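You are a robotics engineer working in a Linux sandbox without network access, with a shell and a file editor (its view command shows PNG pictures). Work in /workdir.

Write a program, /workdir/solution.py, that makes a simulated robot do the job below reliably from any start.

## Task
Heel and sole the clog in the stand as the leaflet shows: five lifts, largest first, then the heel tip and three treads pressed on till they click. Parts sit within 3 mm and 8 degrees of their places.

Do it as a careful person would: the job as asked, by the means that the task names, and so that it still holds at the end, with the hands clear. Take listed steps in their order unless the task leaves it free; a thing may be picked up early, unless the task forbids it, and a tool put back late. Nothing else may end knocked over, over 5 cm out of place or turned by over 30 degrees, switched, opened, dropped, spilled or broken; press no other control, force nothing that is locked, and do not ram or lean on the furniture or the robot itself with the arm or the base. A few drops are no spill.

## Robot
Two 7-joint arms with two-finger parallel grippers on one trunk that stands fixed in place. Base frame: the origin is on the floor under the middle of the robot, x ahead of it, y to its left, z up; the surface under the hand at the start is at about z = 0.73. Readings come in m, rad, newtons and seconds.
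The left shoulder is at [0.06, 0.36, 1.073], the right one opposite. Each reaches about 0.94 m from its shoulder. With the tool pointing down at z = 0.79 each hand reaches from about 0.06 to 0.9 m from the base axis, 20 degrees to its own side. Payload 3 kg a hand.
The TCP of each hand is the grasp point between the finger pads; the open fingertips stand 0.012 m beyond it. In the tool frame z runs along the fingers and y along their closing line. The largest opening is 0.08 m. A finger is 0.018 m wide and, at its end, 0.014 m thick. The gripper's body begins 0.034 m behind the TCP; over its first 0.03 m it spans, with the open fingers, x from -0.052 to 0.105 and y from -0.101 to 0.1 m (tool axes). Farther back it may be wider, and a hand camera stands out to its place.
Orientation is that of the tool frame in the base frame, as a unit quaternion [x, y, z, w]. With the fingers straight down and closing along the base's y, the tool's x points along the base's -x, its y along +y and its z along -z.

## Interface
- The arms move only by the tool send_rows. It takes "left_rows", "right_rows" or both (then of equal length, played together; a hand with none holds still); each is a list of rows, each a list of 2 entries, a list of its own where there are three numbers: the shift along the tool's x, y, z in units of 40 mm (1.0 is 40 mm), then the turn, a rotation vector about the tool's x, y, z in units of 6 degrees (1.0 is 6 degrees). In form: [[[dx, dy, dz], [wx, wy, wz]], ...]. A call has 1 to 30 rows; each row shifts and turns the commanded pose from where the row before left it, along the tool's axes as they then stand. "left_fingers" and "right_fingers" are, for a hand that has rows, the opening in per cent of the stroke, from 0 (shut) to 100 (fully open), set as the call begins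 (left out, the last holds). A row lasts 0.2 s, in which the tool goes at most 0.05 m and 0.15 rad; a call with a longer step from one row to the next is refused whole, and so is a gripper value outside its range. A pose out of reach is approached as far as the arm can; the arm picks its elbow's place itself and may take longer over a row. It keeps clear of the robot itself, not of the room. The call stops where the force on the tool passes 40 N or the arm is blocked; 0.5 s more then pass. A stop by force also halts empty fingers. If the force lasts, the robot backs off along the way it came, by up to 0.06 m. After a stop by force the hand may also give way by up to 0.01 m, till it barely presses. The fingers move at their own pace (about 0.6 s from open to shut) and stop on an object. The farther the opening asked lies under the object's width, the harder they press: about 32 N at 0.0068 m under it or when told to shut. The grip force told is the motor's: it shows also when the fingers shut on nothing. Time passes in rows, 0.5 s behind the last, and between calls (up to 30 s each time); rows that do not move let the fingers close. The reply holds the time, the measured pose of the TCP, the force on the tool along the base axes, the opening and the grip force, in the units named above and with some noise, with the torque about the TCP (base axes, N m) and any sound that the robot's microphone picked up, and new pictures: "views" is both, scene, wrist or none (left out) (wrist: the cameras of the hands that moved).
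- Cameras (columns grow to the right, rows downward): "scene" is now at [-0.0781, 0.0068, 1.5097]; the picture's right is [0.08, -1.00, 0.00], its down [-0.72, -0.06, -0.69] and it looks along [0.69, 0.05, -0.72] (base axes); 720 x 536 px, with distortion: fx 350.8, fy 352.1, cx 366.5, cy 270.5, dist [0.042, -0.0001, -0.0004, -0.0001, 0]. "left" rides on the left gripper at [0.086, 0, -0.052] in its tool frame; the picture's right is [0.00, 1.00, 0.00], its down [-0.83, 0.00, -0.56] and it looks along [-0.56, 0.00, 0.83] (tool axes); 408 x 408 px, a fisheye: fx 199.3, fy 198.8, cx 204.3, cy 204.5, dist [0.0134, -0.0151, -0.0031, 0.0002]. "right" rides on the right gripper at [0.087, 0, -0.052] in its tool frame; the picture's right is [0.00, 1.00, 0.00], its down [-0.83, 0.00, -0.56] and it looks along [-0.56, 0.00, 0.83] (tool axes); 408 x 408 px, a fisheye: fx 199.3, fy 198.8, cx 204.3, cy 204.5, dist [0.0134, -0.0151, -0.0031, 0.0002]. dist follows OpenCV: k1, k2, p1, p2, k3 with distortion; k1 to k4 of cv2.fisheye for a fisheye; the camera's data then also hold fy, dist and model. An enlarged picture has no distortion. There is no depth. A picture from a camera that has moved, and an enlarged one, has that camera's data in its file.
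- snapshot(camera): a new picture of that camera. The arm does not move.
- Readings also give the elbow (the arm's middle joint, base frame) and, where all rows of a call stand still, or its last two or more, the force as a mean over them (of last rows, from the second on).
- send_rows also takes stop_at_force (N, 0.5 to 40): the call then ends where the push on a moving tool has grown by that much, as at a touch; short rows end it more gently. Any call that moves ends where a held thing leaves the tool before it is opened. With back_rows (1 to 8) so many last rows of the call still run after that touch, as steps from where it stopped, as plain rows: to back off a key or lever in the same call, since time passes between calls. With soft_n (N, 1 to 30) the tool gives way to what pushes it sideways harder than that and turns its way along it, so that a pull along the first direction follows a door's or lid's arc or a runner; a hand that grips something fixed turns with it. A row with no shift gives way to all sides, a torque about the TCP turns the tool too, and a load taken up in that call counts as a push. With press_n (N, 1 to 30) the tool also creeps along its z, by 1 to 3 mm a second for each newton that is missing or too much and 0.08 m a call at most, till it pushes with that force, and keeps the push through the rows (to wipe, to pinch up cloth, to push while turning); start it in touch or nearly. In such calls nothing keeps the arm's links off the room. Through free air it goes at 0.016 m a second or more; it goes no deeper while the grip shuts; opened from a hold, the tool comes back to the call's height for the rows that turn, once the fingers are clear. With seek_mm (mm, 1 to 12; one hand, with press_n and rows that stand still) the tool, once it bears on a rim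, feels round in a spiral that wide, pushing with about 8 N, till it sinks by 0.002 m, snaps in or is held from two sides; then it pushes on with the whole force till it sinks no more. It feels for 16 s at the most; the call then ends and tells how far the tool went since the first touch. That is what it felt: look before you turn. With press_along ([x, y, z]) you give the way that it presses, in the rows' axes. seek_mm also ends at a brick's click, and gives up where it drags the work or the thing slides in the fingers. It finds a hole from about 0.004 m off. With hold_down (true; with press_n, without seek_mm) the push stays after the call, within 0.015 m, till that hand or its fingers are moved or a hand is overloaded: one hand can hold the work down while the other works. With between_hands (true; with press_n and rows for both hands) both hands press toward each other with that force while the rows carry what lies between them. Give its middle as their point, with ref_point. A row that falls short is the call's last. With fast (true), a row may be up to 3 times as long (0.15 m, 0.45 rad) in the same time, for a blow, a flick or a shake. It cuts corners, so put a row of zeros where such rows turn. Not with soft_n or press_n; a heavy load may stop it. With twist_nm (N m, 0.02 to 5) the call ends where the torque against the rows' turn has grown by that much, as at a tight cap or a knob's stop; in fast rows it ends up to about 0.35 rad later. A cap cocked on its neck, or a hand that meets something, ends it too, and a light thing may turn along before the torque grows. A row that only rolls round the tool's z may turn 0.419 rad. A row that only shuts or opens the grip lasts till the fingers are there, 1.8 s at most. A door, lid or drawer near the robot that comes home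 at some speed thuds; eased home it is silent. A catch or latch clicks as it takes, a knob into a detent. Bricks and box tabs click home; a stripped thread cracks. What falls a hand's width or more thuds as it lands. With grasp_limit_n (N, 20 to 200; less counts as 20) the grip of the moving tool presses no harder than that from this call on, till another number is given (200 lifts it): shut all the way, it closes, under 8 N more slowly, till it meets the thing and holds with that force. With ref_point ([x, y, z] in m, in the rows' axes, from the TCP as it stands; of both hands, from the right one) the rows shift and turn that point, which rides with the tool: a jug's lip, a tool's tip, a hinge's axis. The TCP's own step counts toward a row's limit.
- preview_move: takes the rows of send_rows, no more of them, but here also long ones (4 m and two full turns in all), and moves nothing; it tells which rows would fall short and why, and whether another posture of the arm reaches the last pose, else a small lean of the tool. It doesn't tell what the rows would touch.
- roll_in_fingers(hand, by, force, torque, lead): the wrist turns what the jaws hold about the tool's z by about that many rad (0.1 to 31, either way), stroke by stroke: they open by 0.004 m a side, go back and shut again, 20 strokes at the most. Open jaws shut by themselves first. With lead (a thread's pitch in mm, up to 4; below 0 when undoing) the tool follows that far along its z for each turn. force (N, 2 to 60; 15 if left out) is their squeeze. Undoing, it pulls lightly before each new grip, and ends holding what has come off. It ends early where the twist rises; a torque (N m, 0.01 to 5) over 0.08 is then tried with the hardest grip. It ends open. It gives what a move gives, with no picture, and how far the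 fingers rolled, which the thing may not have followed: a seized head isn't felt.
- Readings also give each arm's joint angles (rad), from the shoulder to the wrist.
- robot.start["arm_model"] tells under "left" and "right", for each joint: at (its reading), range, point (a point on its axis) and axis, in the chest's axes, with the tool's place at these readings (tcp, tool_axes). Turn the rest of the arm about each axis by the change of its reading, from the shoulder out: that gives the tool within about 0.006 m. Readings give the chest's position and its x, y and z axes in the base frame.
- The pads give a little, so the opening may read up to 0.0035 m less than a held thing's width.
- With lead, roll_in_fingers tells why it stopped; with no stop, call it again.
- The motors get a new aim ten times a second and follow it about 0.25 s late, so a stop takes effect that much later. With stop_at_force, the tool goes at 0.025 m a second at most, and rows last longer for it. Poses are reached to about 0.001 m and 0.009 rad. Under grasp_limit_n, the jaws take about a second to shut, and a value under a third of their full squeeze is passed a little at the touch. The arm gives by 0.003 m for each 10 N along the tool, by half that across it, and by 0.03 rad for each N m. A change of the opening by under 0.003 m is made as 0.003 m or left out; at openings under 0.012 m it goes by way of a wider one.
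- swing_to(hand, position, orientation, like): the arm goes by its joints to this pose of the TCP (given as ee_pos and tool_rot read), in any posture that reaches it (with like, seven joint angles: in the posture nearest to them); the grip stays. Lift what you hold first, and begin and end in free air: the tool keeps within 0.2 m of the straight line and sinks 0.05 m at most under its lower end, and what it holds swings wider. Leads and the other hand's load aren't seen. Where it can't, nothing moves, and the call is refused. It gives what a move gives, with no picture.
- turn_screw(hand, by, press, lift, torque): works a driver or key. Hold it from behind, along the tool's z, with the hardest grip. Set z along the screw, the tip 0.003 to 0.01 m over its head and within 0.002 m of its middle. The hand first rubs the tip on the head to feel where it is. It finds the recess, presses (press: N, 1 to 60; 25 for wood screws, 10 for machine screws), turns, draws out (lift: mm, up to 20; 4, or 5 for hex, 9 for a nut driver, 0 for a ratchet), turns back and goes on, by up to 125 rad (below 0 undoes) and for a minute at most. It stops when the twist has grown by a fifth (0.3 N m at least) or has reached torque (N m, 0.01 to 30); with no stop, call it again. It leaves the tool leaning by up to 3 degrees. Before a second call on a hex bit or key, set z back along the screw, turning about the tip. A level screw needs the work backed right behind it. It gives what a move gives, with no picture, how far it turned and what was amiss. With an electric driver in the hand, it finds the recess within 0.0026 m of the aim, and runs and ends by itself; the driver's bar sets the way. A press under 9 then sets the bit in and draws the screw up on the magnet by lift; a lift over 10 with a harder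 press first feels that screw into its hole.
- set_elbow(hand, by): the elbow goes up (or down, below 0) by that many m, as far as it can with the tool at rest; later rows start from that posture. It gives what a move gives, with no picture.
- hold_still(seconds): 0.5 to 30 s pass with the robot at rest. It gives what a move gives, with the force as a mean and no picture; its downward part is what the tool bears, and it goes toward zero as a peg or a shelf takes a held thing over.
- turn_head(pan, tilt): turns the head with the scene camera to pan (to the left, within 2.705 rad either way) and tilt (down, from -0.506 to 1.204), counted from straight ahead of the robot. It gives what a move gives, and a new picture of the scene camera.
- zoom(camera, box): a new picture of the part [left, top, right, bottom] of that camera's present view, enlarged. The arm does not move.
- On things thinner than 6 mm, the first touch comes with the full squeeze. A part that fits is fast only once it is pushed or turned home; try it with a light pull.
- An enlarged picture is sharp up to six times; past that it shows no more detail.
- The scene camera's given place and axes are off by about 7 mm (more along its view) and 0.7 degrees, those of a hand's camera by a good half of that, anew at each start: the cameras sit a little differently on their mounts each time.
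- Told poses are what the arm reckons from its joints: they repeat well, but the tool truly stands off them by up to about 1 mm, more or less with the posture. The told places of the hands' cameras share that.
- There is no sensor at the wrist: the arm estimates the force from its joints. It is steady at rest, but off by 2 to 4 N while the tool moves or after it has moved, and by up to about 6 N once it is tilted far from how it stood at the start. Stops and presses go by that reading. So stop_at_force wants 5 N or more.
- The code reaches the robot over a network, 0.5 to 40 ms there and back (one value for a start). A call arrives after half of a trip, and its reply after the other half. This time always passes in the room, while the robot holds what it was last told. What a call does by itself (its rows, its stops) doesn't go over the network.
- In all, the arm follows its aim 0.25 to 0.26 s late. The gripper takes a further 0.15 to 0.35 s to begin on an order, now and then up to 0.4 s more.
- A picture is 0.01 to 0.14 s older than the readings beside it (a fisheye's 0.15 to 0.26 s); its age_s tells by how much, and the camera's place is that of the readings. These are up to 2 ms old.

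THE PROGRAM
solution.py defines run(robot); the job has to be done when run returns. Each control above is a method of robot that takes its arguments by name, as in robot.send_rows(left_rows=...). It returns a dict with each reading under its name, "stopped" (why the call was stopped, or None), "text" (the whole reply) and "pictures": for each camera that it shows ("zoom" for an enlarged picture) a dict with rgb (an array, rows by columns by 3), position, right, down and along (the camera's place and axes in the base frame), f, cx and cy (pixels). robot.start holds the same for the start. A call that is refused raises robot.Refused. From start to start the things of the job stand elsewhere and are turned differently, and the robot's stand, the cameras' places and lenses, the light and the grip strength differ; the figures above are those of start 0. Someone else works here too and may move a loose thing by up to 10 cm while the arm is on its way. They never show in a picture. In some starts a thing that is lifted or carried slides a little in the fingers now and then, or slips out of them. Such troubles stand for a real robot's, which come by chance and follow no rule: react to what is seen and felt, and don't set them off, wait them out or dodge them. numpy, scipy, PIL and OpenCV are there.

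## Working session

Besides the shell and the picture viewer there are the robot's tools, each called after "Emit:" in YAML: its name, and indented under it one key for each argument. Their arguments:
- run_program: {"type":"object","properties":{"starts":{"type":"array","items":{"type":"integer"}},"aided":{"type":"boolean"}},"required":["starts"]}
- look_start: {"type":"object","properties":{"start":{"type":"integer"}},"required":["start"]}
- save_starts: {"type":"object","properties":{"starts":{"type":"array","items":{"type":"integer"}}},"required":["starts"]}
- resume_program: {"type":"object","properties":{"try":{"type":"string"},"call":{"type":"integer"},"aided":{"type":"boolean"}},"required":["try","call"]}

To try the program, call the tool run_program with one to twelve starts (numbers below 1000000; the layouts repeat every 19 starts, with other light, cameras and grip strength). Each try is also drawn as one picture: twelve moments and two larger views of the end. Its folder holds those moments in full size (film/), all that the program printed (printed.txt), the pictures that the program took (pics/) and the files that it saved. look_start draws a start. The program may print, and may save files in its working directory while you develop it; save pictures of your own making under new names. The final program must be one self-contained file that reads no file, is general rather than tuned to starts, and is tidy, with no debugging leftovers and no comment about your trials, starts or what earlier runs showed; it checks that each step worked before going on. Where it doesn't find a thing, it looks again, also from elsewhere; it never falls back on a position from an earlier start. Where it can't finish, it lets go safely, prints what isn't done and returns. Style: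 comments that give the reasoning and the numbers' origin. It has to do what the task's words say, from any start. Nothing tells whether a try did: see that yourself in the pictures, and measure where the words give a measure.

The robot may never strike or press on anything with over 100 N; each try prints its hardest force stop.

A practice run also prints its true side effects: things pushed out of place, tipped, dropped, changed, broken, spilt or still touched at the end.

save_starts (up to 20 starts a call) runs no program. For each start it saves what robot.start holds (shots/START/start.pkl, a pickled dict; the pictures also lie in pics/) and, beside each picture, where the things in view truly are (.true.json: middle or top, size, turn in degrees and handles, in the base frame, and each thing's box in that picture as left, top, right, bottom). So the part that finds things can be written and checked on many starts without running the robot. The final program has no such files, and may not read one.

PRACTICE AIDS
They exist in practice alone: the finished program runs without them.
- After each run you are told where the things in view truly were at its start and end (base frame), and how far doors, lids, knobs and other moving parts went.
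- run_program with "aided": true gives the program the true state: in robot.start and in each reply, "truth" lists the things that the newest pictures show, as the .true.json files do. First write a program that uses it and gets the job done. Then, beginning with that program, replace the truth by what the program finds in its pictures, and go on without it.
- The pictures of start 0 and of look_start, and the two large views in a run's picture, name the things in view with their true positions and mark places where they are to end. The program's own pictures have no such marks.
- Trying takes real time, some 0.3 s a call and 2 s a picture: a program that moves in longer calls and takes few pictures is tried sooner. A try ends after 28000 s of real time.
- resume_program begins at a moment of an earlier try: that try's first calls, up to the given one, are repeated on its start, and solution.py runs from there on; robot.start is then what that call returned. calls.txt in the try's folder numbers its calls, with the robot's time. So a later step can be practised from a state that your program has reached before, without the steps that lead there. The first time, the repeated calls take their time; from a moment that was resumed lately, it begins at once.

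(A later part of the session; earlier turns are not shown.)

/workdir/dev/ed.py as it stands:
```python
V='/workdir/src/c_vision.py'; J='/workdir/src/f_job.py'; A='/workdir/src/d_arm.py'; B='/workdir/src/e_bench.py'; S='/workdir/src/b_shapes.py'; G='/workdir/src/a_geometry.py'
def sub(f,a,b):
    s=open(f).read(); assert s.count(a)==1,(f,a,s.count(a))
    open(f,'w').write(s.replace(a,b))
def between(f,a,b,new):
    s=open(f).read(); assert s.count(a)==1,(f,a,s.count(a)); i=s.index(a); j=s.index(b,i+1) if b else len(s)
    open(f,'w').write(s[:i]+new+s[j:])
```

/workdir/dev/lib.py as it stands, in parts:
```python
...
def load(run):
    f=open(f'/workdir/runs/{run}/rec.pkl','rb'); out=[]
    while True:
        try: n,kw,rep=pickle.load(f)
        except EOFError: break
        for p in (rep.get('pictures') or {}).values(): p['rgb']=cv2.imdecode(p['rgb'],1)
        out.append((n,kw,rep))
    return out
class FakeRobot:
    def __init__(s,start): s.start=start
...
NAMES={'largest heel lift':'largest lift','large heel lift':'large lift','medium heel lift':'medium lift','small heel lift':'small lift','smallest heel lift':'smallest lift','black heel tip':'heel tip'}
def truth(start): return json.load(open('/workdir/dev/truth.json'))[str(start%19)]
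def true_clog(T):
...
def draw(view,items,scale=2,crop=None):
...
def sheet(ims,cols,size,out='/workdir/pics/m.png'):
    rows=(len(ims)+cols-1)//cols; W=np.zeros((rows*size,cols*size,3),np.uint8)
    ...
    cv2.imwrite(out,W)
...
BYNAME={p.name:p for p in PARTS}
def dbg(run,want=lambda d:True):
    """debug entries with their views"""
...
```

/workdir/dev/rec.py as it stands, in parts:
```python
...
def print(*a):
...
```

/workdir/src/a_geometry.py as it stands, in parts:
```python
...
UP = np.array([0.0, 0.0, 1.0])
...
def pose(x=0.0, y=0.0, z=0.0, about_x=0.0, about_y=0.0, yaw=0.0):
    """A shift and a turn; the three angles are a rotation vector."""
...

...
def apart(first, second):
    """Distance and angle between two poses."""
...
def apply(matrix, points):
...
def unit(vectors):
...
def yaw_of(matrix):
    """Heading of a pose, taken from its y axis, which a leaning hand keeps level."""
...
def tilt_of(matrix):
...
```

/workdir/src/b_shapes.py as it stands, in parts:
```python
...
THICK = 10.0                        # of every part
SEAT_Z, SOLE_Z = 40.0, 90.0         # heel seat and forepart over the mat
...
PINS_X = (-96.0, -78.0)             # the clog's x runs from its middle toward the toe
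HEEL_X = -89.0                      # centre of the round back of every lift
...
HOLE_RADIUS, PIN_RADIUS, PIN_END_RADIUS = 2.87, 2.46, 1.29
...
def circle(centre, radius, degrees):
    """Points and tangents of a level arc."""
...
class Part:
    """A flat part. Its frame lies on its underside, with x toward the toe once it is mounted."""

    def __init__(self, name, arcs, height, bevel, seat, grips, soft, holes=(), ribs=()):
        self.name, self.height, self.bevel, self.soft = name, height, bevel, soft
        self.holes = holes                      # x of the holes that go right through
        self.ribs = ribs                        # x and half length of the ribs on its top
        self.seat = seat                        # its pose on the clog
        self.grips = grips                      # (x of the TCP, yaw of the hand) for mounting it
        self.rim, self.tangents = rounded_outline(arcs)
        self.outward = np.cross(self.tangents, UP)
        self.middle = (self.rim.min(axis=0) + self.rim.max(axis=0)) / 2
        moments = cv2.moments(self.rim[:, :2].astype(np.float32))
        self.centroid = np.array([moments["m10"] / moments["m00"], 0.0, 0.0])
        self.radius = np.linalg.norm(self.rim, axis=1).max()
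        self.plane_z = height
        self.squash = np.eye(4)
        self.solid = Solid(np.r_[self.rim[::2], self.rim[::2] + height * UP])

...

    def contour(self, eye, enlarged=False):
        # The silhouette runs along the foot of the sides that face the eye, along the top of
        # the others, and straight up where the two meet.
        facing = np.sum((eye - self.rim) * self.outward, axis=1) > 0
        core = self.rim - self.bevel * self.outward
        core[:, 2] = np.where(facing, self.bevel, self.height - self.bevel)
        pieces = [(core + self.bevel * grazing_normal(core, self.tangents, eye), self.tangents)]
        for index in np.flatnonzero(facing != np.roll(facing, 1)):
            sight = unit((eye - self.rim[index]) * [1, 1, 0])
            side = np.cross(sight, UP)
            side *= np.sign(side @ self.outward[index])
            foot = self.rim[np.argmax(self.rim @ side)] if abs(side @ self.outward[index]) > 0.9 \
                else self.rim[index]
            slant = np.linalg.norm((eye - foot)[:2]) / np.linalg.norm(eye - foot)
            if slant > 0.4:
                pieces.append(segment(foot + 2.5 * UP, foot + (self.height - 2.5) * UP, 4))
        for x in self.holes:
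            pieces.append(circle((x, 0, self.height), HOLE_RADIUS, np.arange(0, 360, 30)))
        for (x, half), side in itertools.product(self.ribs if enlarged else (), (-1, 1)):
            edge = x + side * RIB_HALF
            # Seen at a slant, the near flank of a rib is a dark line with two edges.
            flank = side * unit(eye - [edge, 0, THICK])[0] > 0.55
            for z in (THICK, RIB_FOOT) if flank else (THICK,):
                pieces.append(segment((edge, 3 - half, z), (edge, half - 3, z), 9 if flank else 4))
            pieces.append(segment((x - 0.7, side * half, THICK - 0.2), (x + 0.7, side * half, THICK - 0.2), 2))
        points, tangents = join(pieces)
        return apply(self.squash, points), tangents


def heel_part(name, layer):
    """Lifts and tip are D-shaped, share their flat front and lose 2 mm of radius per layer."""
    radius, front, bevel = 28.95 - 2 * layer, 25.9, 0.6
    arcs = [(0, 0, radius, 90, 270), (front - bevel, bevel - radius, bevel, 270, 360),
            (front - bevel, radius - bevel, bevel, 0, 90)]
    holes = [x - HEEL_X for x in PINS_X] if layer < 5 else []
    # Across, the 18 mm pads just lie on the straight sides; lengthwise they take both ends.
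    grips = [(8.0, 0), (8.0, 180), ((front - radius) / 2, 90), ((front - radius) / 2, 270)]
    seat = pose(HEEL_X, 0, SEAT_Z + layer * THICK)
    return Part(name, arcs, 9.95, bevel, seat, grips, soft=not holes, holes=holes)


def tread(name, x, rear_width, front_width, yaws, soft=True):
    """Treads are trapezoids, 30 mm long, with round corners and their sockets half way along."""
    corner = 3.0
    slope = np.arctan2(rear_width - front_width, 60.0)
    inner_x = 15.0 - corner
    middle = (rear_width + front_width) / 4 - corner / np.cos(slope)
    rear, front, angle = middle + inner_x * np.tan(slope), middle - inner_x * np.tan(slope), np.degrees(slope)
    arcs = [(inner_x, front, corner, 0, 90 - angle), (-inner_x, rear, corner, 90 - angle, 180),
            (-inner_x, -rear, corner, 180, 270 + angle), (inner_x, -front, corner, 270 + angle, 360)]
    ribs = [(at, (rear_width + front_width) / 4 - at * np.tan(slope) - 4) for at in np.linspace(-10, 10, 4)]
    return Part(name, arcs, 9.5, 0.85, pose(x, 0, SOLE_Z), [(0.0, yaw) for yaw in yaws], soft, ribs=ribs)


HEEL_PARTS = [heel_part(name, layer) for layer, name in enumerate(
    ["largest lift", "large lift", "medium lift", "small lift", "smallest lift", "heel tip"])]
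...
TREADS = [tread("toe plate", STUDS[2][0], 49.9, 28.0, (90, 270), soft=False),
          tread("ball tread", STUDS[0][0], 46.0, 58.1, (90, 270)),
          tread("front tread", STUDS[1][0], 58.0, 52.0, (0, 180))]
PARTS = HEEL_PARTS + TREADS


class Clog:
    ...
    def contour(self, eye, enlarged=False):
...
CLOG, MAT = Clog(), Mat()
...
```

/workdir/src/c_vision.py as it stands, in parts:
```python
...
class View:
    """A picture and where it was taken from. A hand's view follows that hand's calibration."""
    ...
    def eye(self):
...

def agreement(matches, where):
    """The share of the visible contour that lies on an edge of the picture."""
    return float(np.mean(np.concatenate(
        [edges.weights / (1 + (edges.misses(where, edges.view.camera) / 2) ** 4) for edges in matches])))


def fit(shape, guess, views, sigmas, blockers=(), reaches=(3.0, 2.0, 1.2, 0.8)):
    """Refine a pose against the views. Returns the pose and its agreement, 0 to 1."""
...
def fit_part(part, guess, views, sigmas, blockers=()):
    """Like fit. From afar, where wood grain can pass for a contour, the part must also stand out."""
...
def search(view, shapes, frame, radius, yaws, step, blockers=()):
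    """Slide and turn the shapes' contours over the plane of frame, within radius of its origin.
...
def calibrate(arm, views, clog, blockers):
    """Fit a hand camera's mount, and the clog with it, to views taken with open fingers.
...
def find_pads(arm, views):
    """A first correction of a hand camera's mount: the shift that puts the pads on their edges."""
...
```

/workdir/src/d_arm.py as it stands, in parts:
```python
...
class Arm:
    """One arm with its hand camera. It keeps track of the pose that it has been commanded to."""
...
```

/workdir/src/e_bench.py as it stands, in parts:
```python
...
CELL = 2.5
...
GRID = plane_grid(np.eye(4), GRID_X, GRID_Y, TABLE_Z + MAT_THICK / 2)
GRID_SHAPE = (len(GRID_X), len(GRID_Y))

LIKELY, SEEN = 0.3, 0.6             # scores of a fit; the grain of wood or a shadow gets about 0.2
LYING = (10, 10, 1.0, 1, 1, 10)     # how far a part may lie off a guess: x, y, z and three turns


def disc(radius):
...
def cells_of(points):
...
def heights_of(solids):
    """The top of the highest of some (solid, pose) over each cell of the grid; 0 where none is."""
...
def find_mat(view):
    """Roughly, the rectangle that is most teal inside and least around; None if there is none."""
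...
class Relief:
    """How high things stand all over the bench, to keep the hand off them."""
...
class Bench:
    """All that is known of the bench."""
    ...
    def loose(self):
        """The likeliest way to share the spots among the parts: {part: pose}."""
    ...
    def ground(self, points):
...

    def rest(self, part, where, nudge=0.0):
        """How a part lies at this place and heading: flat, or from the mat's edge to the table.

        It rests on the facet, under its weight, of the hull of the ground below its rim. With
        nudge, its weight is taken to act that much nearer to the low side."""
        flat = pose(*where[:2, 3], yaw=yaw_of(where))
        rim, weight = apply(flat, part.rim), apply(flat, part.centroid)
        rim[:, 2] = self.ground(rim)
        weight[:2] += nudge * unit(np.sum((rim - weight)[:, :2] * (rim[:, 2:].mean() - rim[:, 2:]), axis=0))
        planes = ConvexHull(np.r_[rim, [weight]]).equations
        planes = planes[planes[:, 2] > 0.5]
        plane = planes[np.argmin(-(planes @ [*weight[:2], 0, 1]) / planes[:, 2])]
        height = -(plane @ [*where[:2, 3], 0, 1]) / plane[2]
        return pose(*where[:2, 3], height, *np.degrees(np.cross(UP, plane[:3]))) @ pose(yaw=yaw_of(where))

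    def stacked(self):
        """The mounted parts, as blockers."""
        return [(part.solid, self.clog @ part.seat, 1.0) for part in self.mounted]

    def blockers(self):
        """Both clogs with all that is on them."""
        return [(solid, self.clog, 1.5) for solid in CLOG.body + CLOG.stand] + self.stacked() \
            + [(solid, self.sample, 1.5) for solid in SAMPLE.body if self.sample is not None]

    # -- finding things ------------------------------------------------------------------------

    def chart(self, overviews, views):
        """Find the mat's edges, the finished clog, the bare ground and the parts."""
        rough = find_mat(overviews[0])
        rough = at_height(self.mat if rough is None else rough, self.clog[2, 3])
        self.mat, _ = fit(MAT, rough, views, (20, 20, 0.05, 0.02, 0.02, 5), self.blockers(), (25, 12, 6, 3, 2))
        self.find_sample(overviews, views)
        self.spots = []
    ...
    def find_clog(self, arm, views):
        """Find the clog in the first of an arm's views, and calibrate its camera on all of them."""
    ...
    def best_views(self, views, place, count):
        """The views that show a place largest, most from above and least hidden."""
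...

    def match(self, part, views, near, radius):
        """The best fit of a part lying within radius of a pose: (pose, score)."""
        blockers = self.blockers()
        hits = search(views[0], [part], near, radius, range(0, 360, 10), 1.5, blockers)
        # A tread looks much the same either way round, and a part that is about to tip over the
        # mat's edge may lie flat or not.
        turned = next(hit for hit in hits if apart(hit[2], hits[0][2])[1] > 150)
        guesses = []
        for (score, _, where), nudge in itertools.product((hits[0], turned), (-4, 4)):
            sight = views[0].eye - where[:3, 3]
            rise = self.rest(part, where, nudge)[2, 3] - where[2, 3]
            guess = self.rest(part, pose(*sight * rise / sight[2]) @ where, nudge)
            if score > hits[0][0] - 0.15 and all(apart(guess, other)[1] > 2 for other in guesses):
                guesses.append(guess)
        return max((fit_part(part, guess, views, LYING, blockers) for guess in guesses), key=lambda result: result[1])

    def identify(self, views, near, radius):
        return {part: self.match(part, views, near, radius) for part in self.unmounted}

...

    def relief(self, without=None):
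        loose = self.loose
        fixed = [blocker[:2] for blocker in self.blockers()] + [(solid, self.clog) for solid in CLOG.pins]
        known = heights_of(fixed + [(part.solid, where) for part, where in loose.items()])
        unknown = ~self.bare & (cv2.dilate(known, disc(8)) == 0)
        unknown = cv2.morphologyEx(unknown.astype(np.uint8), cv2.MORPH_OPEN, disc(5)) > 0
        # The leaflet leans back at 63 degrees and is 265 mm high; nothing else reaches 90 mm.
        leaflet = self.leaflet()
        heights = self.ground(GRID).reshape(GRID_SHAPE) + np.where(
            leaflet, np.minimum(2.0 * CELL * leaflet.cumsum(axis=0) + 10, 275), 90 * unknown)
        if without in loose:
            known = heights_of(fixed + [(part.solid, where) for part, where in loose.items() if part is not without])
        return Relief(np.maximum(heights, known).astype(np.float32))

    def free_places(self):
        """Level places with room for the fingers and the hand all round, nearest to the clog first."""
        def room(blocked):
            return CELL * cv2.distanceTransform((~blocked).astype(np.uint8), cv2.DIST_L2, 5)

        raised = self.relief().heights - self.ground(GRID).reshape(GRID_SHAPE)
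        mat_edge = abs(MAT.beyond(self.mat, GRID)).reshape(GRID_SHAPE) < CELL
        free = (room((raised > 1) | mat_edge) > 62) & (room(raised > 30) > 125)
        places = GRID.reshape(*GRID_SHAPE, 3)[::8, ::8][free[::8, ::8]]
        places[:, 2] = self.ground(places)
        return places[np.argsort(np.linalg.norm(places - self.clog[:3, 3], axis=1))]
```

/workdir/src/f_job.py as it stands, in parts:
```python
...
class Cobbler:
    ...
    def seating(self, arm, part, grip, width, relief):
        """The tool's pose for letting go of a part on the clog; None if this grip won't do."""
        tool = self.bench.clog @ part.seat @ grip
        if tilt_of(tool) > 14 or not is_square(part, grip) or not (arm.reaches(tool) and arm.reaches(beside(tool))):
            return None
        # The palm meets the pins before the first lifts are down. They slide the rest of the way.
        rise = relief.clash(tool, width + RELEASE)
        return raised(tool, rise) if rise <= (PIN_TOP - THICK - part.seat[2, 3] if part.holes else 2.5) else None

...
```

View /workdir/pics/m.png

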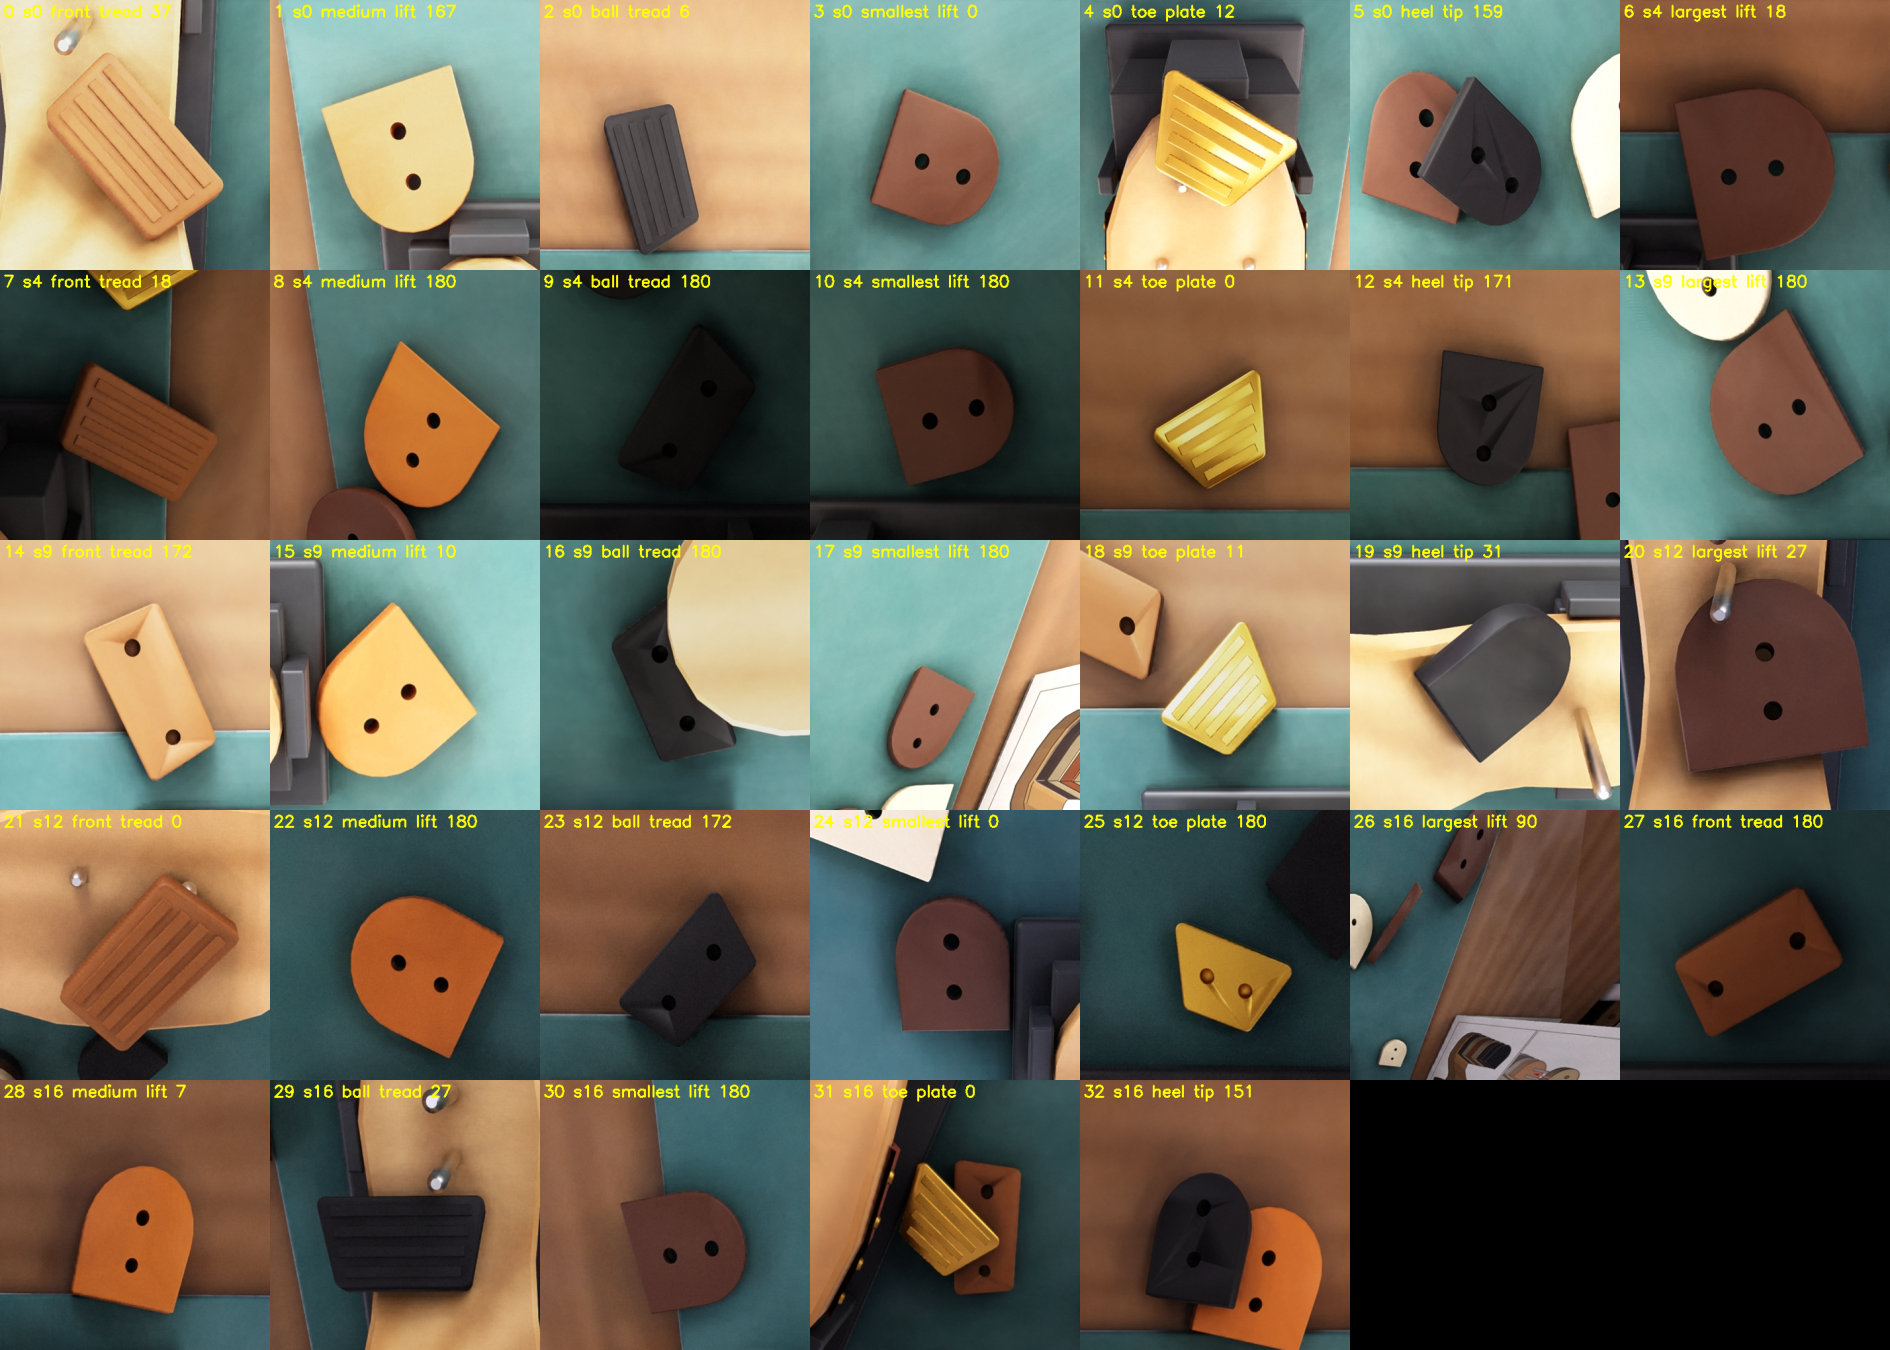

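```bash
cd /workdir; cp -r src /tmp/src_v1; cat > /tmp/p.py <<'E'
import sys; sys.path.insert(0,'/workdir/dev')
from ed import *
sub(S,'''    def __init__(self, name, arcs, height, bevel, seat, grips, soft, holes=(), ribs=()):
        self.name, self.height, self.bevel, self.soft = name, height, bevel, soft
        self.holes = holes                      # x of the holes that go right through
        self.ribs = ribs                        # x and half length of the ribs on its top
''','''    def __init__(self, name, arcs, height, bevel, seat, grips, soft, sockets, ribs=()):
        self.name, self.height, self.bevel, self.soft = name, height, bevel, soft
        self.is_lift = name.endswith("lift")    # its sockets go right through, and have play
        self.sockets = sockets                  # x and y of each
        self.ribs = ribs                        # x and half length of the ribs on its top
''')
sub(S,'''    def contour(self, eye, enlarged=False):
        # The silhouette runs along the foot of the sides that face the eye, along the top of
        # the others, and straight up where the two meet.
        facing = np.sum((eye - self.rim) * self.outward, axis=1) > 0
        core = self.rim - self.bevel * self.outward
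        core[:, 2] = np.where(facing, self.bevel, self.height - self.bevel)
''','''    def contour(self, eye, enlarged=False):
        # The silhouette runs along the far end of the sides that face the eye, along the near
        # end of the others, and straight up where the two meet.
        below = eye[2] < 0
        facing = np.sum((eye - self.rim) * self.outward, axis=1) > 0
        core = self.rim - self.bevel * self.outward
        core[:, 2] = np.where(facing != below, self.bevel, self.height - self.bevel)
''')
sub(S,'''        for x in self.holes:
            pieces.append(circle((x, 0, self.height), HOLE_RADIUS, np.arange(0, 360, 30)))
        for (x, half), side in itertools.product(self.ribs if enlarged else (), (-1, 1)):
''','''        for x, y in self.sockets if below or self.is_lift else ():
            pieces.append(circle((x, y, 0 if below else self.height), HOLE_RADIUS, np.arange(0, 360, 30)))
        for (x, half), side in itertools.product(self.ribs if enlarged and not below else (), (-1, 1)):
''')
sub(S,'''    holes = [x - HEEL_X for x in PINS_X] if layer < 5 else []
''','')
sub(S,'''grips, soft=not holes, holes=holes)''','''grips, soft=layer == 5, sockets=[(x - HEEL_X, 0) for x in PINS_X])''')
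sub(S,'''def tread(name, x, rear_width''','''def tread(name, studs, rear_width''')
sub(S,'''    return Part(name, arcs, 9.5, 0.85, pose(x, 0, SOLE_Z), [(0.0, yaw) for yaw in yaws], soft, ribs=ribs)''',
'''    x, y = studs
    return Part(name, arcs, 9.5, 0.85, pose(x, 0, SOLE_Z), [(0.0, yaw) for yaw in yaws], soft, [(0, -y), (0, y)], ribs)''')
for i in '012': sub(S,f'STUDS[{i}][0]',f'STUDS[{i}]')
sub(S,'''PARTS = HEEL_PARTS + TREADS
''','''PARTS = HEEL_PARTS + TREADS
TURN_OVER = pose(z=THICK, about_x=180)  # leaves a part's outline where it was
''')
s=open(J).read().replace('part.holes','part.is_lift'); open(J,'w').write(s)

# ---- bench
between(B,'    def rest(self, part','    def stacked','''    def rest(self, part, where, surface=None, nudge=0.0):
        """How a part lies at this place and heading, on the bare ground or on a map of heights.

        It rests on the facet, under its weight, of the hull of what is below it. With nudge, its
        weight is taken to act that much nearer to the low side."""
        flat = pose(*where[:2, 3], yaw=yaw_of(where))
        below = apply(flat, np.concatenate([share * part.rim for share in (1.0, 0.8, 0.55, 0.3)]))
        below[:, 2] = self.ground(below) if surface is None else surface[tuple(cells_of(below).T)]
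        weight = apply(flat, part.centroid)
        weight[:2] += nudge * unit(np.sum((below - weight)[:, :2] * (below[:, 2:].mean() - below[:, 2:]), axis=0))
        planes = ConvexHull(np.r_[below, [weight]]).equations
        planes = planes[planes[:, 2] > 0.01]
        plane = planes[np.argmin(-(planes @ [*weight[:2], 0, 1]) / planes[:, 2])]
        height = -(plane @ [*where[:2, 3], 0, 1]) / plane[2]
        tilt = np.degrees(np.arccos(min(1.0, plane[2]))) * unit(np.cross(UP, plane[:3]))
        return pose(*where[:2, 3], height, *tilt) @ pose(yaw=yaw_of(where))

''')
sub(B,'''    # -- finding things ----''','''    def surface(self, without=None):
        """The heights of all known things but one part; 0 between them."""
        fixed = [blocker[:2] for blocker in self.blockers()] + [(solid, self.clog) for solid in CLOG.pins]
        return heights_of(fixed + [(part.solid, where) for part, where in self.loose.items() if part is not without])

    # -- finding things ----''')
between(B,'    def relief(self','    def free_places','''    def relief(self, without=None):
        unknown = ~self.bare & (cv2.dilate(self.surface(), disc(8)) == 0)
        unknown = cv2.morphologyEx(unknown.astype(np.uint8), cv2.MORPH_OPEN, disc(5)) > 0
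        # The leaflet leans back at 63 degrees and is 265 mm high; nothing else reaches 90 mm.
        leaflet = self.leaflet()
        heights = self.ground(GRID).reshape(GRID_SHAPE) + np.where(
            leaflet, np.minimum(2.0 * CELL * leaflet.cumsum(axis=0) + 10, 275), 90 * unknown)
        return Relief(np.maximum(heights, self.surface(without)).astype(np.float32))

''')
sub(B,'self.rest(part, where, nudge)[2, 3]','self.rest(part, where, nudge=nudge)[2, 3]')
sub(B,'@ where, nudge)','@ where, nudge=nudge)')
E
python3 /tmp/p.py; cat >> dev/lib.py <<'E'
def bench_of(run):
    """the bench as the survey of this run left it"""
    import os
    f=open(f'/workdir/runs/{run}/rec.pkl','rb'); calls=[]
    while sum(n=='snapshot' for n,_,_ in calls)<10:
        n,kw,rep=pickle.load(f)
        for p in (rep.get('pictures') or {}).values(): p['rgb']=cv2.imdecode(p['rgb'],1)
        calls.append((n,kw,rep))
    r=FakeRobot(calls[0][2]); arms={s:Arm(r,s) for s in('left','right')}; wide={'left':[],'right':[]}; b=Bench()
    for n,kw,rep in calls:
        if 'left_ee_pos' in rep:
            for a in arms.values(): a.reading=rep
        if n=='turn_head': b.mat=find_mat(View(rep['pictures']['scene']))
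        if n=='snapshot': wide[kw['camera']].append(View(rep['pictures'][kw['camera']],arms[kw['camera']]))
    cache=f'/tmp/bench_{run}.pkl'
    if os.path.exists(cache):
        d,m=pickle.load(open(cache,'rb')); b.__dict__.update(d); b.spots=[{BYNAME[k]:v for k,v in s.items()} for s in b.spots]
        for k in arms: arms[k].mount=m[k]
    else:
        for k,a in arms.items(): find_pads(a,wide[k])
        b.find_clog(arms['left'],wide['left'])
        for k in('right','left'): b.clog,_=calibrate(arms[k],wide[k],b.clog,())
        b.chart(wide['left'][:1]+wide['right'][:1],wide['left']+wide['right'])
        pickle.dump((dict(b.__dict__,spots=[{k.name:v for k,v in s.items()} for s in b.spots]),{k:a.mount for k,a in arms.items()}),open(cache,'wb'))
    return b,arms,wide['left']+wide['right'],calls[0][2]
def drops(s):
    ds=dbg(f'019_start{s}',lambda d:d['tag'] in('wide','mid','close'))
    for name,g in itertools.groupby(ds,key=lambda d:d['name']):
        g=list(g); T=[d['truth'][name] for d in g if name in d['truth']][-1]
        yield BYNAME[name],T,{t:[d['view'] for d in g if d['tag']==t] for t in('wide','mid','close')}
E
cat > dev/t22.py <<'E'
import sys; sys.path.insert(0,'/workdir/dev')
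from lib import *
# reference poses of the dropped parts: brute force over tilt direction, from the truth
import os
out={}; ims=[]
for s in map(int,sys.argv[1:]):
    t=time.time(); b,arms,views,_=bench_of(f'019_start{s}'); print(s,'survey',round(time.time()-t))
    for part,T,V in drops(s):
        c=1000*np.array(T['centre']); tilt=T.get('tilt',0); over=tilt>90 and not part.is_lift; tl=min(tilt,180-tilt)
        vs=b.best_views(V['close'],c,3) or V['close']; res=[]
        for d in (range(0,360,30) if tl>3 else (0,)):
            fr=pose(*c,*(tl*pose(yaw=d)[:3,0]))@pose(z=-5)
            hits=search(vs[0],[part],fr,8,range(0,360,6),1.0,b.blockers()); res+=hits[:1]+[next(h for h in hits if apart(h[2],hits[0][2])[1]>150)]
        res=sorted(res,key=lambda h:-h[0])[:6]
        w,sc=max((fit(part,h[2]@(TURN_OVER if over else np.eye(4)),vs,(10,10,5,10,10,10),b.blockers()) for h in res),key=lambda r:r[1])
        w2,sc2=fit(part,w@TURN_OVER,vs,(10,10,5,10,10,10),b.blockers(),(1.2,.8))
        print(s,part.name,tilt,'fit',round(sc,2),'other way up',round(sc2,2),'tilt',round(tilt_of(w)),(apply(w,part.middle+5*UP)-c).round(1))
        out[s,part.name]=w
        if over: ims.append(draw(vs[0],[(part,w,(255,0,255))],1))
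pickle.dump(out,open(f'/tmp/ref_{sys.argv[1]}.pkl','wb')); sheet(ims,4,408,f'/workdir/pics/m{sys.argv[1]}.png')
E
export OMP_NUM_THREADS=1 OPENBLAS_NUM_THREADS=1; (python3 dev/t22.py 0 4 > /tmp/a.txt 2>&1 &  python3 dev/t22.py 9 12 16 > /tmp/b.txt 2>&1; wait); cat /tmp/a.txt /tmp/b.txt
```

```text
0 survey 66
0 front tread 37 fit 0.65 other way up 0.53 tilt 38 [-0.3 -0.7  0.7]
0 medium lift 167 fit 0.66 other way up 0.65 tilt 15 [ 0.2 -0.5  1.9]
0 ball tread 6 fit 0.74 other way up 0.64 tilt 8 [ 0.9 -0.4  2.2]
0 smallest lift 0 fit 0.63 other way up 0.62 tilt 1 [-0.7 -0.5  1.6]
0 toe plate 12 fit 0.71 other way up 0.64 tilt 13 [-0.9 -0.1  0. ]
0 heel tip 159 fit 0.67 other way up 0.67 tilt 21 [-1.4 -0.5  1.5]
4 survey 67
4 largest lift 18 fit 0.56 other way up 0.56 tilt 22 [-0.1  0.6  2.4]
4 front tread 18 fit 0.6 other way up 0.53 tilt 20 [0.6 0.2 1.1]
4 medium lift 180 fit 0.54 other way up 0.54 tilt 3 [-0.4 -0.9  2.3]
4 ball tread 180 fit 0.36 other way up 0.26 tilt 2 [-0.8 -1.4  3.1]
4 smallest lift 180 fit 0.52 other way up 0.52 tilt 2 [-0.2 -0.8  1.1]
4 toe plate 0 fit 0.54 other way up 0.52 tilt 2 [ 0.4 -0.8  2.5]
4 heel tip 171 fit 0.74 other way up 0.76 tilt 8 [ 1.3 -0.7 -0. ]
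9 survey 68
9 largest lift 180 fit 0.59 other way up 0.58 tilt 1 [ 0.  -0.9  3.5]
9 front tread 172 fit 0.68 other way up 0.52 tilt 10 [-0.3  0.5  2.3]
9 medium lift 10 fit 0.56 other way up 0.56 tilt 11 [1.7 0.1 2.9]
9 ball tread 180 fit 0.58 other way up 0.43 tilt 3 [0.4 0.9 1.9]
9 smallest lift 180 fit 0.6 other way up 0.62 tilt 2 [-1.1 -1.   4.1]
9 toe plate 11 fit 0.53 other way up 0.5 tilt 12 [ 0.1  0.5 -1.3]
9 heel tip 31 fit 0.51 other way up 0.42 tilt 30 [ 0.7 -0.6  1.6]
12 survey 66
12 largest lift 27 fit 0.58 other way up 0.57 tilt 28 [0.2 0.1 1.4]
12 front tread 0 fit 0.57 other way up 0.49 tilt 2 [-1.3 -0.1  0.3]
12 medium lift 180 fit 0.45 other way up 0.46 tilt 2 [-2.1 -0.2  2. ]
12 ball tread 172 fit 0.5 other way up 0.36 tilt 8 [-0.7  0.6  1.2]
12 smallest lift 0 fit 0.63 other way up 0.63 tilt 1 [0.9 1.2 2.7]
12 toe plate 180 fit 0.46 other way up 0.35 tilt 4 [-1.5 -1.8  3.7]
16 survey 64
16 largest lift 90 fit 0.65 other way up 0.65 tilt 90 [-0.4 -0.4  3.9]
16 front tread 180 fit 0.49 other way up 0.37 tilt 8 [-1.  -0.8  2.2]
16 medium lift 7 fit 0.44 other way up 0.45 tilt 3 [ 1.6 -0.1  3.2]
16 ball tread 27 fit 0.47 other way up 0.42 tilt 29 [ 0.2 -0.2  1.3]
16 smallest lift 180 fit 0.57 other way up 0.56 tilt 1 [ 1.  -0.7  2.9]
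16 toe plate 0 fit 0.55 other way up 0.48 tilt 1 [-0.6 -0.8  1.8]
16 heel tip 151 fit 0.58 other way up 0.58 tilt 31 [0.6 0.4 1.9]
```

```bash
cd /workdir; cat > /tmp/p.py <<'E'
import sys; sys.path.insert(0,'/workdir/dev')
from ed import *
sub(B,'''LIKELY, SEEN = 0.3, 0.6             # scores of a fit; the grain of wood or a shadow gets about 0.2
LYING = (10, 10, 1.0, 1, 1, 10)     # how far a part may lie off a guess: x, y, z and three turns
''','''LIKELY, SEEN, SURE = 0.3, 0.6, 0.85     # scores of a fit; the grain of wood or a shadow gets about 0.2
LYING = (10, 10, 1.0, 1, 1, 10)         # how far a part may lie off a guess: x, y, z and three turns
PROPPED = (10, 10, 10, 10, 10, 10)      # and one that has fallen on something
''')
between(B,'    def match(self','    def identify','''    def likely_poses(self, part, view, near, radius):
        """Where a part may lie in the plane of near. A tread looks much the same either way round."""
        hits = search(view, [part], near, radius, range(0, 360, 10), 1.5, self.blockers())
        turned = next(hit for hit in hits if apart(hit[2], hits[0][2])[1] > 150)
        return [where for score, _, where in (hits[0], turned) if score > hits[0][0] - 0.15]

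    def match(self, part, views, near, radius):
        """The best fit of a part lying on the ground within radius of a pose: (pose, score)."""
        guesses = []
        # A part that is about to tip over the mat's edge may lie flat or not.
        for where, nudge in itertools.product(self.likely_poses(part, views[0], near, radius), (-4, 4)):
            sight = views[0].eye - where[:3, 3]
            rise = self.rest(part, where, nudge=nudge)[2, 3] - where[2, 3]
            guess = self.rest(part, pose(*sight * rise / sight[2]) @ where, nudge=nudge)
            if all(apart(guess, other)[1] > 2 for other in guesses):
                guesses.append(guess)
        return max((fit_part(part, guess, views, LYING, self.blockers()) for guess in guesses), key=score_of)

    def match_propped(self, part, view, near):
        """The best fit of a part lying at any slope and either way up, in a close view."""
        slopes = [np.zeros(3), *(tilt * pose(yaw=yaw)[:3, 0] for tilt, step in ((15, 60), (30, 45)) for yaw in range(0, 360, step))]
        guesses = [where for slope in slopes
                   for where in self.likely_poses(part, view, pose(*near[:3, 3], *slope), 15)]
        best = []
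        for side in (np.eye(4),) if part.is_lift else (np.eye(4), TURN_OVER):
            fits = sorted((fit(part, guess @ side, [view], PROPPED, self.blockers()) for guess in guesses), key=score_of)
            best.append(max((fit(part, where, [view], PROPPED, self.blockers(), reaches) for where, _ in fits[-3:]
                             for reaches in ((1.2, 0.8, 0.8), (2.5, 1.5, 1.2, 0.8))), key=score_of))
        return best

''')
sub(V,'def agreement(matches','''def score_of(fitted):
    return fitted[1]


def agreement(matches''')
E
python3 /tmp/p.py; cat > dev/t23.py <<'E'
import sys; sys.path.insert(0,'/workdir/dev')
from lib import *
ref={**pickle.load(open('/tmp/ref_0.pkl','rb')),**pickle.load(open('/tmp/ref_9.pkl','rb'))}
rng=np.random.default_rng(0)
for s in map(int,sys.argv[1:]):
    b,arms,views,_=bench_of(f'019_start{s}')
    for part,T,V in drops(s):
        c=1000*np.array(T['centre']); tilt=T.get('tilt',0); over=tilt>90 and not part.is_lift; tl=min(tilt,180-tilt)
        if tl>60: continue
        for v in b.best_views(V['close'],c,2):
            near=pose(*(c-5*UP+rng.normal(0,3,3))); t=time.time()
            r=b.match_propped(part,v,near); w,sc=r[over]
            ang=np.degrees(np.arccos(min(1,abs(w[:3,2]@ref[s,part.name][:3,2]))))
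            rivals=[p for p in PARTS if p is not part and (p in TREADS)==(part in TREADS) and (p in TREADS or abs(PARTS.index(p)-PARTS.index(part))==1)]
            t=time.time()-t
            rv=[(round(max(x[1] for x in b.match_propped(p,v,near)),2)) for p in rivals]
            print(s,part.name,tilt,'fit',round(sc,2),'other way',round(r[not over][1],2) if len(r)>1 else '-','rivals',rv,'tilt',round(tilt_of(w)),'dn',round(ang),(apply(w,part.middle+5*UP)-c).round(1),round(t,1))
E
export OMP_NUM_THREADS=1 OPENBLAS_NUM_THREADS=1; (python3 dev/t23.py 0 4 > /tmp/a.txt 2>&1 &  python3 dev/t23.py 9 12 16 > /tmp/b.txt 2>&1; wait); cat /tmp/a.txt /tmp/b.txt
```

```text
0 front tread 37 fit 0.93 other way 0.79 rivals [0.61, 0.71] tilt 39 dn 1 [-0.  -1.3 -0.7] 1.0
0 front tread 37 fit 0.84 other way 0.75 rivals [0.59, 0.72] tilt 38 dn 0 [-0.9 -1.1 -0.2] 1.0
0 medium lift 167 fit 1.0 other way - rivals [0.77, 0.73] tilt 12 dn 2 [ 0.2 -0.9 -0.5] 0.6
0 medium lift 167 fit 0.98 other way - rivals [0.85, 0.8] tilt 12 dn 2 [ 0.6  0.2 -0.5] 0.7
0 ball tread 6 fit 0.92 other way 0.85 rivals [0.62, 0.7] tilt 6 dn 3 [ 0.9  0.4 -1.6] 1.1
0 ball tread 6 fit 0.91 other way 0.81 rivals [0.63, 0.8] tilt 7 dn 1 [ 0.4 -1.   0.1] 1.1
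0 smallest lift 0 fit 1.0 other way - rivals [0.79, 0.89] tilt 1 dn 2 [-0.1 -1.  -1.3] 0.6
0 smallest lift 0 fit 1.0 other way - rivals [0.76, 0.87] tilt 1 dn 1 [-1.6 -0.3 -1.3] 0.6
0 toe plate 12 fit 0.88 other way 0.76 rivals [0.9, 0.59] tilt 15 dn 5 [-1.4  0.3 -1.5] 0.8
0 toe plate 12 fit 0.95 other way 0.83 rivals [0.67, 0.59] tilt 12 dn 1 [-0.4  0.1 -0.8] 0.8
0 heel tip 159 fit 1.0 other way 1.0 rivals [0.88] tilt 20 dn 1 [-1.5 -0.8 -0.8] 0.7
0 heel tip 159 fit 0.98 other way 0.99 rivals [0.83] tilt 21 dn 1 [-0.4 -1.1 -0.3] 0.8
4 largest lift 18 fit 0.98 other way - rivals [0.75] tilt 21 dn 3 [ 0.9  1.  -1.3] 0.7
4 largest lift 18 fit 0.99 other way - rivals [0.84] tilt 17 dn 4 [-2.3 -0.  -2.5] 0.7
4 front tread 18 fit 0.91 other way 0.82 rivals [0.65, 0.76] tilt 20 dn 2 [-0.6  0.9  0.3] 1.0
4 front tread 18 fit 0.92 other way 0.85 rivals [0.64, 0.76] tilt 20 dn 2 [ 1.4  0.5 -0.8] 1.1
4 medium lift 180 fit 1.0 other way - rivals [0.81, 0.77] tilt 1 dn 2 [-0.1 -0.9 -0.3] 0.7
4 medium lift 180 fit 0.87 other way - rivals [0.81, 0.69] tilt 1 dn 2 [ 0.1  0.6 -0.2] 0.7
4 ball tread 180 fit 0.57 other way 0.36 rivals [0.39, 0.44] tilt 0 dn 2 [-0.9 -1.8  0.1] 1.1
4 ball tread 180 fit 0.57 other way 0.33 rivals [0.43, 0.42] tilt 1 dn 2 [-0.6 -0.3  0.2] 1.2
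4 smallest lift 180 fit 1.0 other way - rivals [0.8, 0.88] tilt 1 dn 1 [-0.6 -1.8 -1.6] 0.7
4 smallest lift 180 fit 0.73 other way - rivals [0.72, 0.82] tilt 3 dn 2 [  2.9   4.2 -10.3] 0.7
4 toe plate 0 fit 0.91 other way 0.82 rivals [0.54, 0.49] tilt 8 dn 8 [ 2.1 -0.2 -2.6] 0.9
4 toe plate 0 fit 0.98 other way 0.82 rivals [0.62, 0.59] tilt 2 dn 1 [-0.1  0.1  0.4] 0.9
4 heel tip 171 fit 1.0 other way 1.0 rivals [0.77] tilt 8 dn 1 [ 1.4 -0.8 -0.1] 0.8
4 heel tip 171 fit 0.93 other way 0.94 rivals [0.69] tilt 9 dn 1 [ 0.  -0.6 -0.3] 0.9
9 largest lift 180 fit 0.83 other way - rivals [0.74] tilt 7 dn 7 [-0.9  0.1 -2.1] 0.6
9 largest lift 180 fit 0.95 other way - rivals [0.81] tilt 1 dn 1 [ 1.6 -1.6 -0.3] 0.6
9 front tread 172 fit 1.0 other way 0.7 rivals [0.56, 0.71] tilt 8 dn 4 [ 0.5  0.8 -0.7] 1.0
9 front tread 172 fit 0.98 other way 0.72 rivals [0.56, 0.67] tilt 7 dn 4 [-1.1  1.2 -0.5] 1.0
9 medium lift 10 fit 1.0 other way - rivals [0.79, 0.73] tilt 10 dn 1 [ 1.7 -0.5  1.6] 0.6
9 medium lift 10 fit 0.97 other way - rivals [0.9, 0.8] tilt 10 dn 1 [ 0.2 -0.4  1.3] 0.7
9 ball tread 180 fit 0.98 other way 0.62 rivals [0.6, 0.74] tilt 1 dn 2 [-0.9  0.2 -1.2] 1.0
9 ball tread 180 fit 0.98 other way 0.64 rivals [0.6, 0.69] tilt 1 dn 3 [ 1.2  1.2 -0.3] 1.0
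9 smallest lift 180 fit 0.97 other way - rivals [0.85, 0.81] tilt 0 dn 2 [ 1.1 -0.9 -0.3] 0.7
9 smallest lift 180 fit 0.91 other way - rivals [0.85, 0.86] tilt 0 dn 2 [-0.6 -0.4 -0.7] 0.7
9 toe plate 11 fit 0.88 other way 0.82 rivals [0.53, 0.49] tilt 13 dn 3 [ 0.5  0.6 -4.6] 0.7
9 toe plate 11 fit 0.95 other way 0.8 rivals [0.62, 0.59] tilt 10 dn 3 [-2.3  2.2 -4.1] 0.8
9 heel tip 31 fit 0.98 other way 0.74 rivals [0.63] tilt 32 dn 3 [0.6 0.2 1.3] 0.8
9 heel tip 31 fit 0.99 other way 0.76 rivals [0.98] tilt 34 dn 10 [ 1.5 -2.8 -4.4] 0.8
12 largest lift 27 fit 0.96 other way - rivals [0.78] tilt 28 dn 1 [ 0.6 -0.7 -0.6] 0.6
12 largest lift 27 fit 0.97 other way - rivals [0.77] tilt 28 dn 1 [-1.6 -1.2 -0.5] 0.7
12 front tread 0 fit 0.94 other way 0.83 rivals [0.59, 0.73] tilt 1 dn 1 [-0.4  0.3 -1.3] 1.1
12 front tread 0 fit 0.9 other way 0.79 rivals [0.65, 0.72] tilt 2 dn 3 [-1.7  0.8 -1.8] 1.1
12 medium lift 180 fit 0.99 other way - rivals [0.82, 0.73] tilt 1 dn 3 [-1.9 -0.5 -0.7] 0.6
12 medium lift 180 fit 1.0 other way - rivals [0.79, 0.83] tilt 1 dn 2 [ 1.  -0.1  0.1] 0.7
12 ball tread 172 fit 0.95 other way 0.63 rivals [0.55, 0.58] tilt 8 dn 2 [-0.5  0.5 -0.2] 1.1
12 ball tread 172 fit 0.9 other way 0.6 rivals [0.59, 0.63] tilt 7 dn 2 [-2.3  0.4  0.3] 1.1
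12 smallest lift 0 fit 1.0 other way - rivals [0.84, 0.95] tilt 1 dn 1 [1.2 0.7 1.1] 0.7
12 smallest lift 0 fit 0.97 other way - rivals [0.81, 0.87] tilt 1 dn 1 [-0.2  0.8 -0.3] 0.7
12 toe plate 180 fit 0.73 other way 0.61 rivals [0.54, 0.49] tilt 1 dn 4 [-1.4 -1.4 -0.5] 0.8
12 toe plate 180 fit 0.83 other way 0.54 rivals [0.55, 0.52] tilt 6 dn 8 [ 0.9 -2.  -2.6] 0.8
16 front tread 180 fit 0.99 other way 0.68 rivals [0.56, 0.69] tilt 1 dn 7 [-1.6 -0.9 -0.9] 1.1
16 front tread 180 fit 0.79 other way 0.58 rivals [0.55, 0.68] tilt 12 dn 20 [ 0.4  4.1 -8.5] 1.1
16 medium lift 7 fit 0.99 other way - rivals [0.83, 0.74] tilt 8 dn 6 [ 1.4  1.2 -1. ] 0.7
16 medium lift 7 fit 0.99 other way - rivals [0.79, 0.76] tilt 8 dn 5 [ 1.5 -0.6  0.2] 0.7
16 ball tread 27 fit 0.74 other way 0.69 rivals [0.66, 0.67] tilt 28 dn 2 [ 0.5  0.4 -0.5] 1.1
16 ball tread 27 fit 0.73 other way 0.78 rivals [0.72, 0.75] tilt 28 dn 2 [ 0.6 -0.5 -0.4] 1.0
16 smallest lift 180 fit 0.91 other way - rivals [0.74, 0.88] tilt 1 dn 2 [ 1.4  0.8 -0.2] 0.7
16 smallest lift 180 fit 0.98 other way - rivals [0.76, 0.82] tilt 1 dn 2 [ 1.  -0.8 -0.3] 0.6
16 toe plate 0 fit 0.84 other way 0.77 rivals [0.78, 0.84] tilt 2 dn 2 [-1.5 -0.8 -0.9] 0.8
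16 toe plate 0 fit 0.93 other way 0.8 rivals [0.78, 0.82] tilt 1 dn 2 [-1.   0.8 -0.7] 0.8
16 heel tip 151 fit 0.96 other way 1.0 rivals [0.78] tilt 30 dn 1 [ 0.7  0.9 -0.3] 0.7
16 heel tip 151 fit 0.94 other way 0.94 rivals [0.81] tilt 29 dn 2 [ 1.2 -0.2  0.8] 0.8
```

```bash
cd /workdir; grep -h " inspect " runs/01[6-9]*/log.txt | python3 -c "
import sys,re
rows=[]
for l in sys.stdin:
    m=re.match(r'\[(\d+)\] inspect (.*?) (\{.*\})',l); d=eval(m.group(3)); s=sorted(d.items(),key=lambda x:-x[1])
    rows.append((s[0][1] if s else 0,m.group(2),s[:2]))
rows.sort(key=lambda r:r[0]); print(len(rows))
for r in rows[:32]: print(r)
"
cat > dev/t24.py <<'E'
import sys; sys.path.insert(0,'/workdir/dev')
from lib import *
ref={**pickle.load(open('/tmp/ref_0.pkl','rb')),**pickle.load(open('/tmp/ref_9.pkl','rb'))}
ims=[]
for s,name in ((4,'ball tread'),(12,'toe plate'),(16,'ball tread')):
    b,arms,views,_=bench_of(f'019_start{s}')
    for part,T,V in drops(s):
        if part.name!=name: continue
        c=1000*np.array(T['centre'])
        for v in b.best_views(V['close'],c,2):
            r=b.match_propped(part,v,pose(*(c-5*UP))); w,sc=r[T['tilt']>90]
            print(v.grain,sc,v.lab[...,0].mean())
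            v.lens['rgb']=np.clip(v.lens['rgb']*(130/v.lens['rgb'].mean()),0,255).astype(np.uint8)
            ims.append(draw(v,[(part,w,(255,0,255))],1.5))
sheet(ims,3,600)
E
python3 dev/t24.py
```

```text
288
(0, 'medium lift', [])
(0, 'medium lift', [])
(0, 'largest lift', [])
(0, 'medium lift', [])
(0, 'small lift', [])
(0.25, 'largest lift', [('heel tip', 0.25)])
(0.26, 'medium lift', [('medium lift', 0.26)])
(0.3, 'largest lift', [('largest lift', 0.3)])
(0.3, 'small lift', [('front tread', 0.3), ('ball tread', 0.29)])
(0.39, 'medium lift', [('ball tread', 0.39), ('front tread', 0.35)])
(0.44, 'large lift', [('heel tip', 0.44), ('medium lift', 0.41)])
(0.46, 'largest lift', [('largest lift', 0.46), ('large lift', 0.44)])
(0.49, 'largest lift', [('largest lift', 0.49), ('front tread', 0.49)])
(0.5, 'front tread', [('front tread', 0.5)])
(0.51, 'largest lift', [('largest lift', 0.51), ('large lift', 0.46)])
(0.51, 'front tread', [('front tread', 0.51)])
(0.53, 'medium lift', [('front tread', 0.53), ('ball tread', 0.52)])
(0.56, 'smallest lift', [('heel tip', 0.56), ('smallest lift', 0.44)])
(0.57, 'large lift', [('large lift', 0.57), ('heel tip', 0.57)])
(0.57, 'toe plate', [('toe plate', 0.57), ('front tread', 0.54)])
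(0.58, 'smallest lift', [('heel tip', 0.58), ('front tread', 0.52)])
(0.59, 'largest lift', [('largest lift', 0.59), ('heel tip', 0.57)])
(0.6, 'large lift', [('medium lift', 0.6)])
(0.66, 'smallest lift', [('smallest lift', 0.66), ('heel tip', 0.44)])
(0.68, 'ball tread', [('front tread', 0.68), ('ball tread', 0.66)])
(0.73, 'ball tread', [('ball tread', 0.73), ('front tread', 0.52)])
(0.75, 'smallest lift', [('smallest lift', 0.75), ('heel tip', 0.36)])
(0.76, 'smallest lift', [('smallest lift', 0.76), ('heel tip', 0.42)])
(0.76, 'ball tread', [('ball tread', 0.76), ('front tread', 0.5)])
(0.77, 'toe plate', [('toe plate', 0.77)])
(0.8, 'toe plate', [('toe plate', 0.8)])
(0.81, 'smallest lift', [('smallest lift', 0.81), ('heel tip', 0.4)])
0.3 0.5731175024477221 11.221525
0.3 0.5688777073106819 13.016379
0.40260524 0.7278956534007761 22.324095
0.41123426 0.8283936553835717 31.93672
0.3 0.7449172850658444 35.243565
0.3661459 0.7313473354577413 38.434063
```

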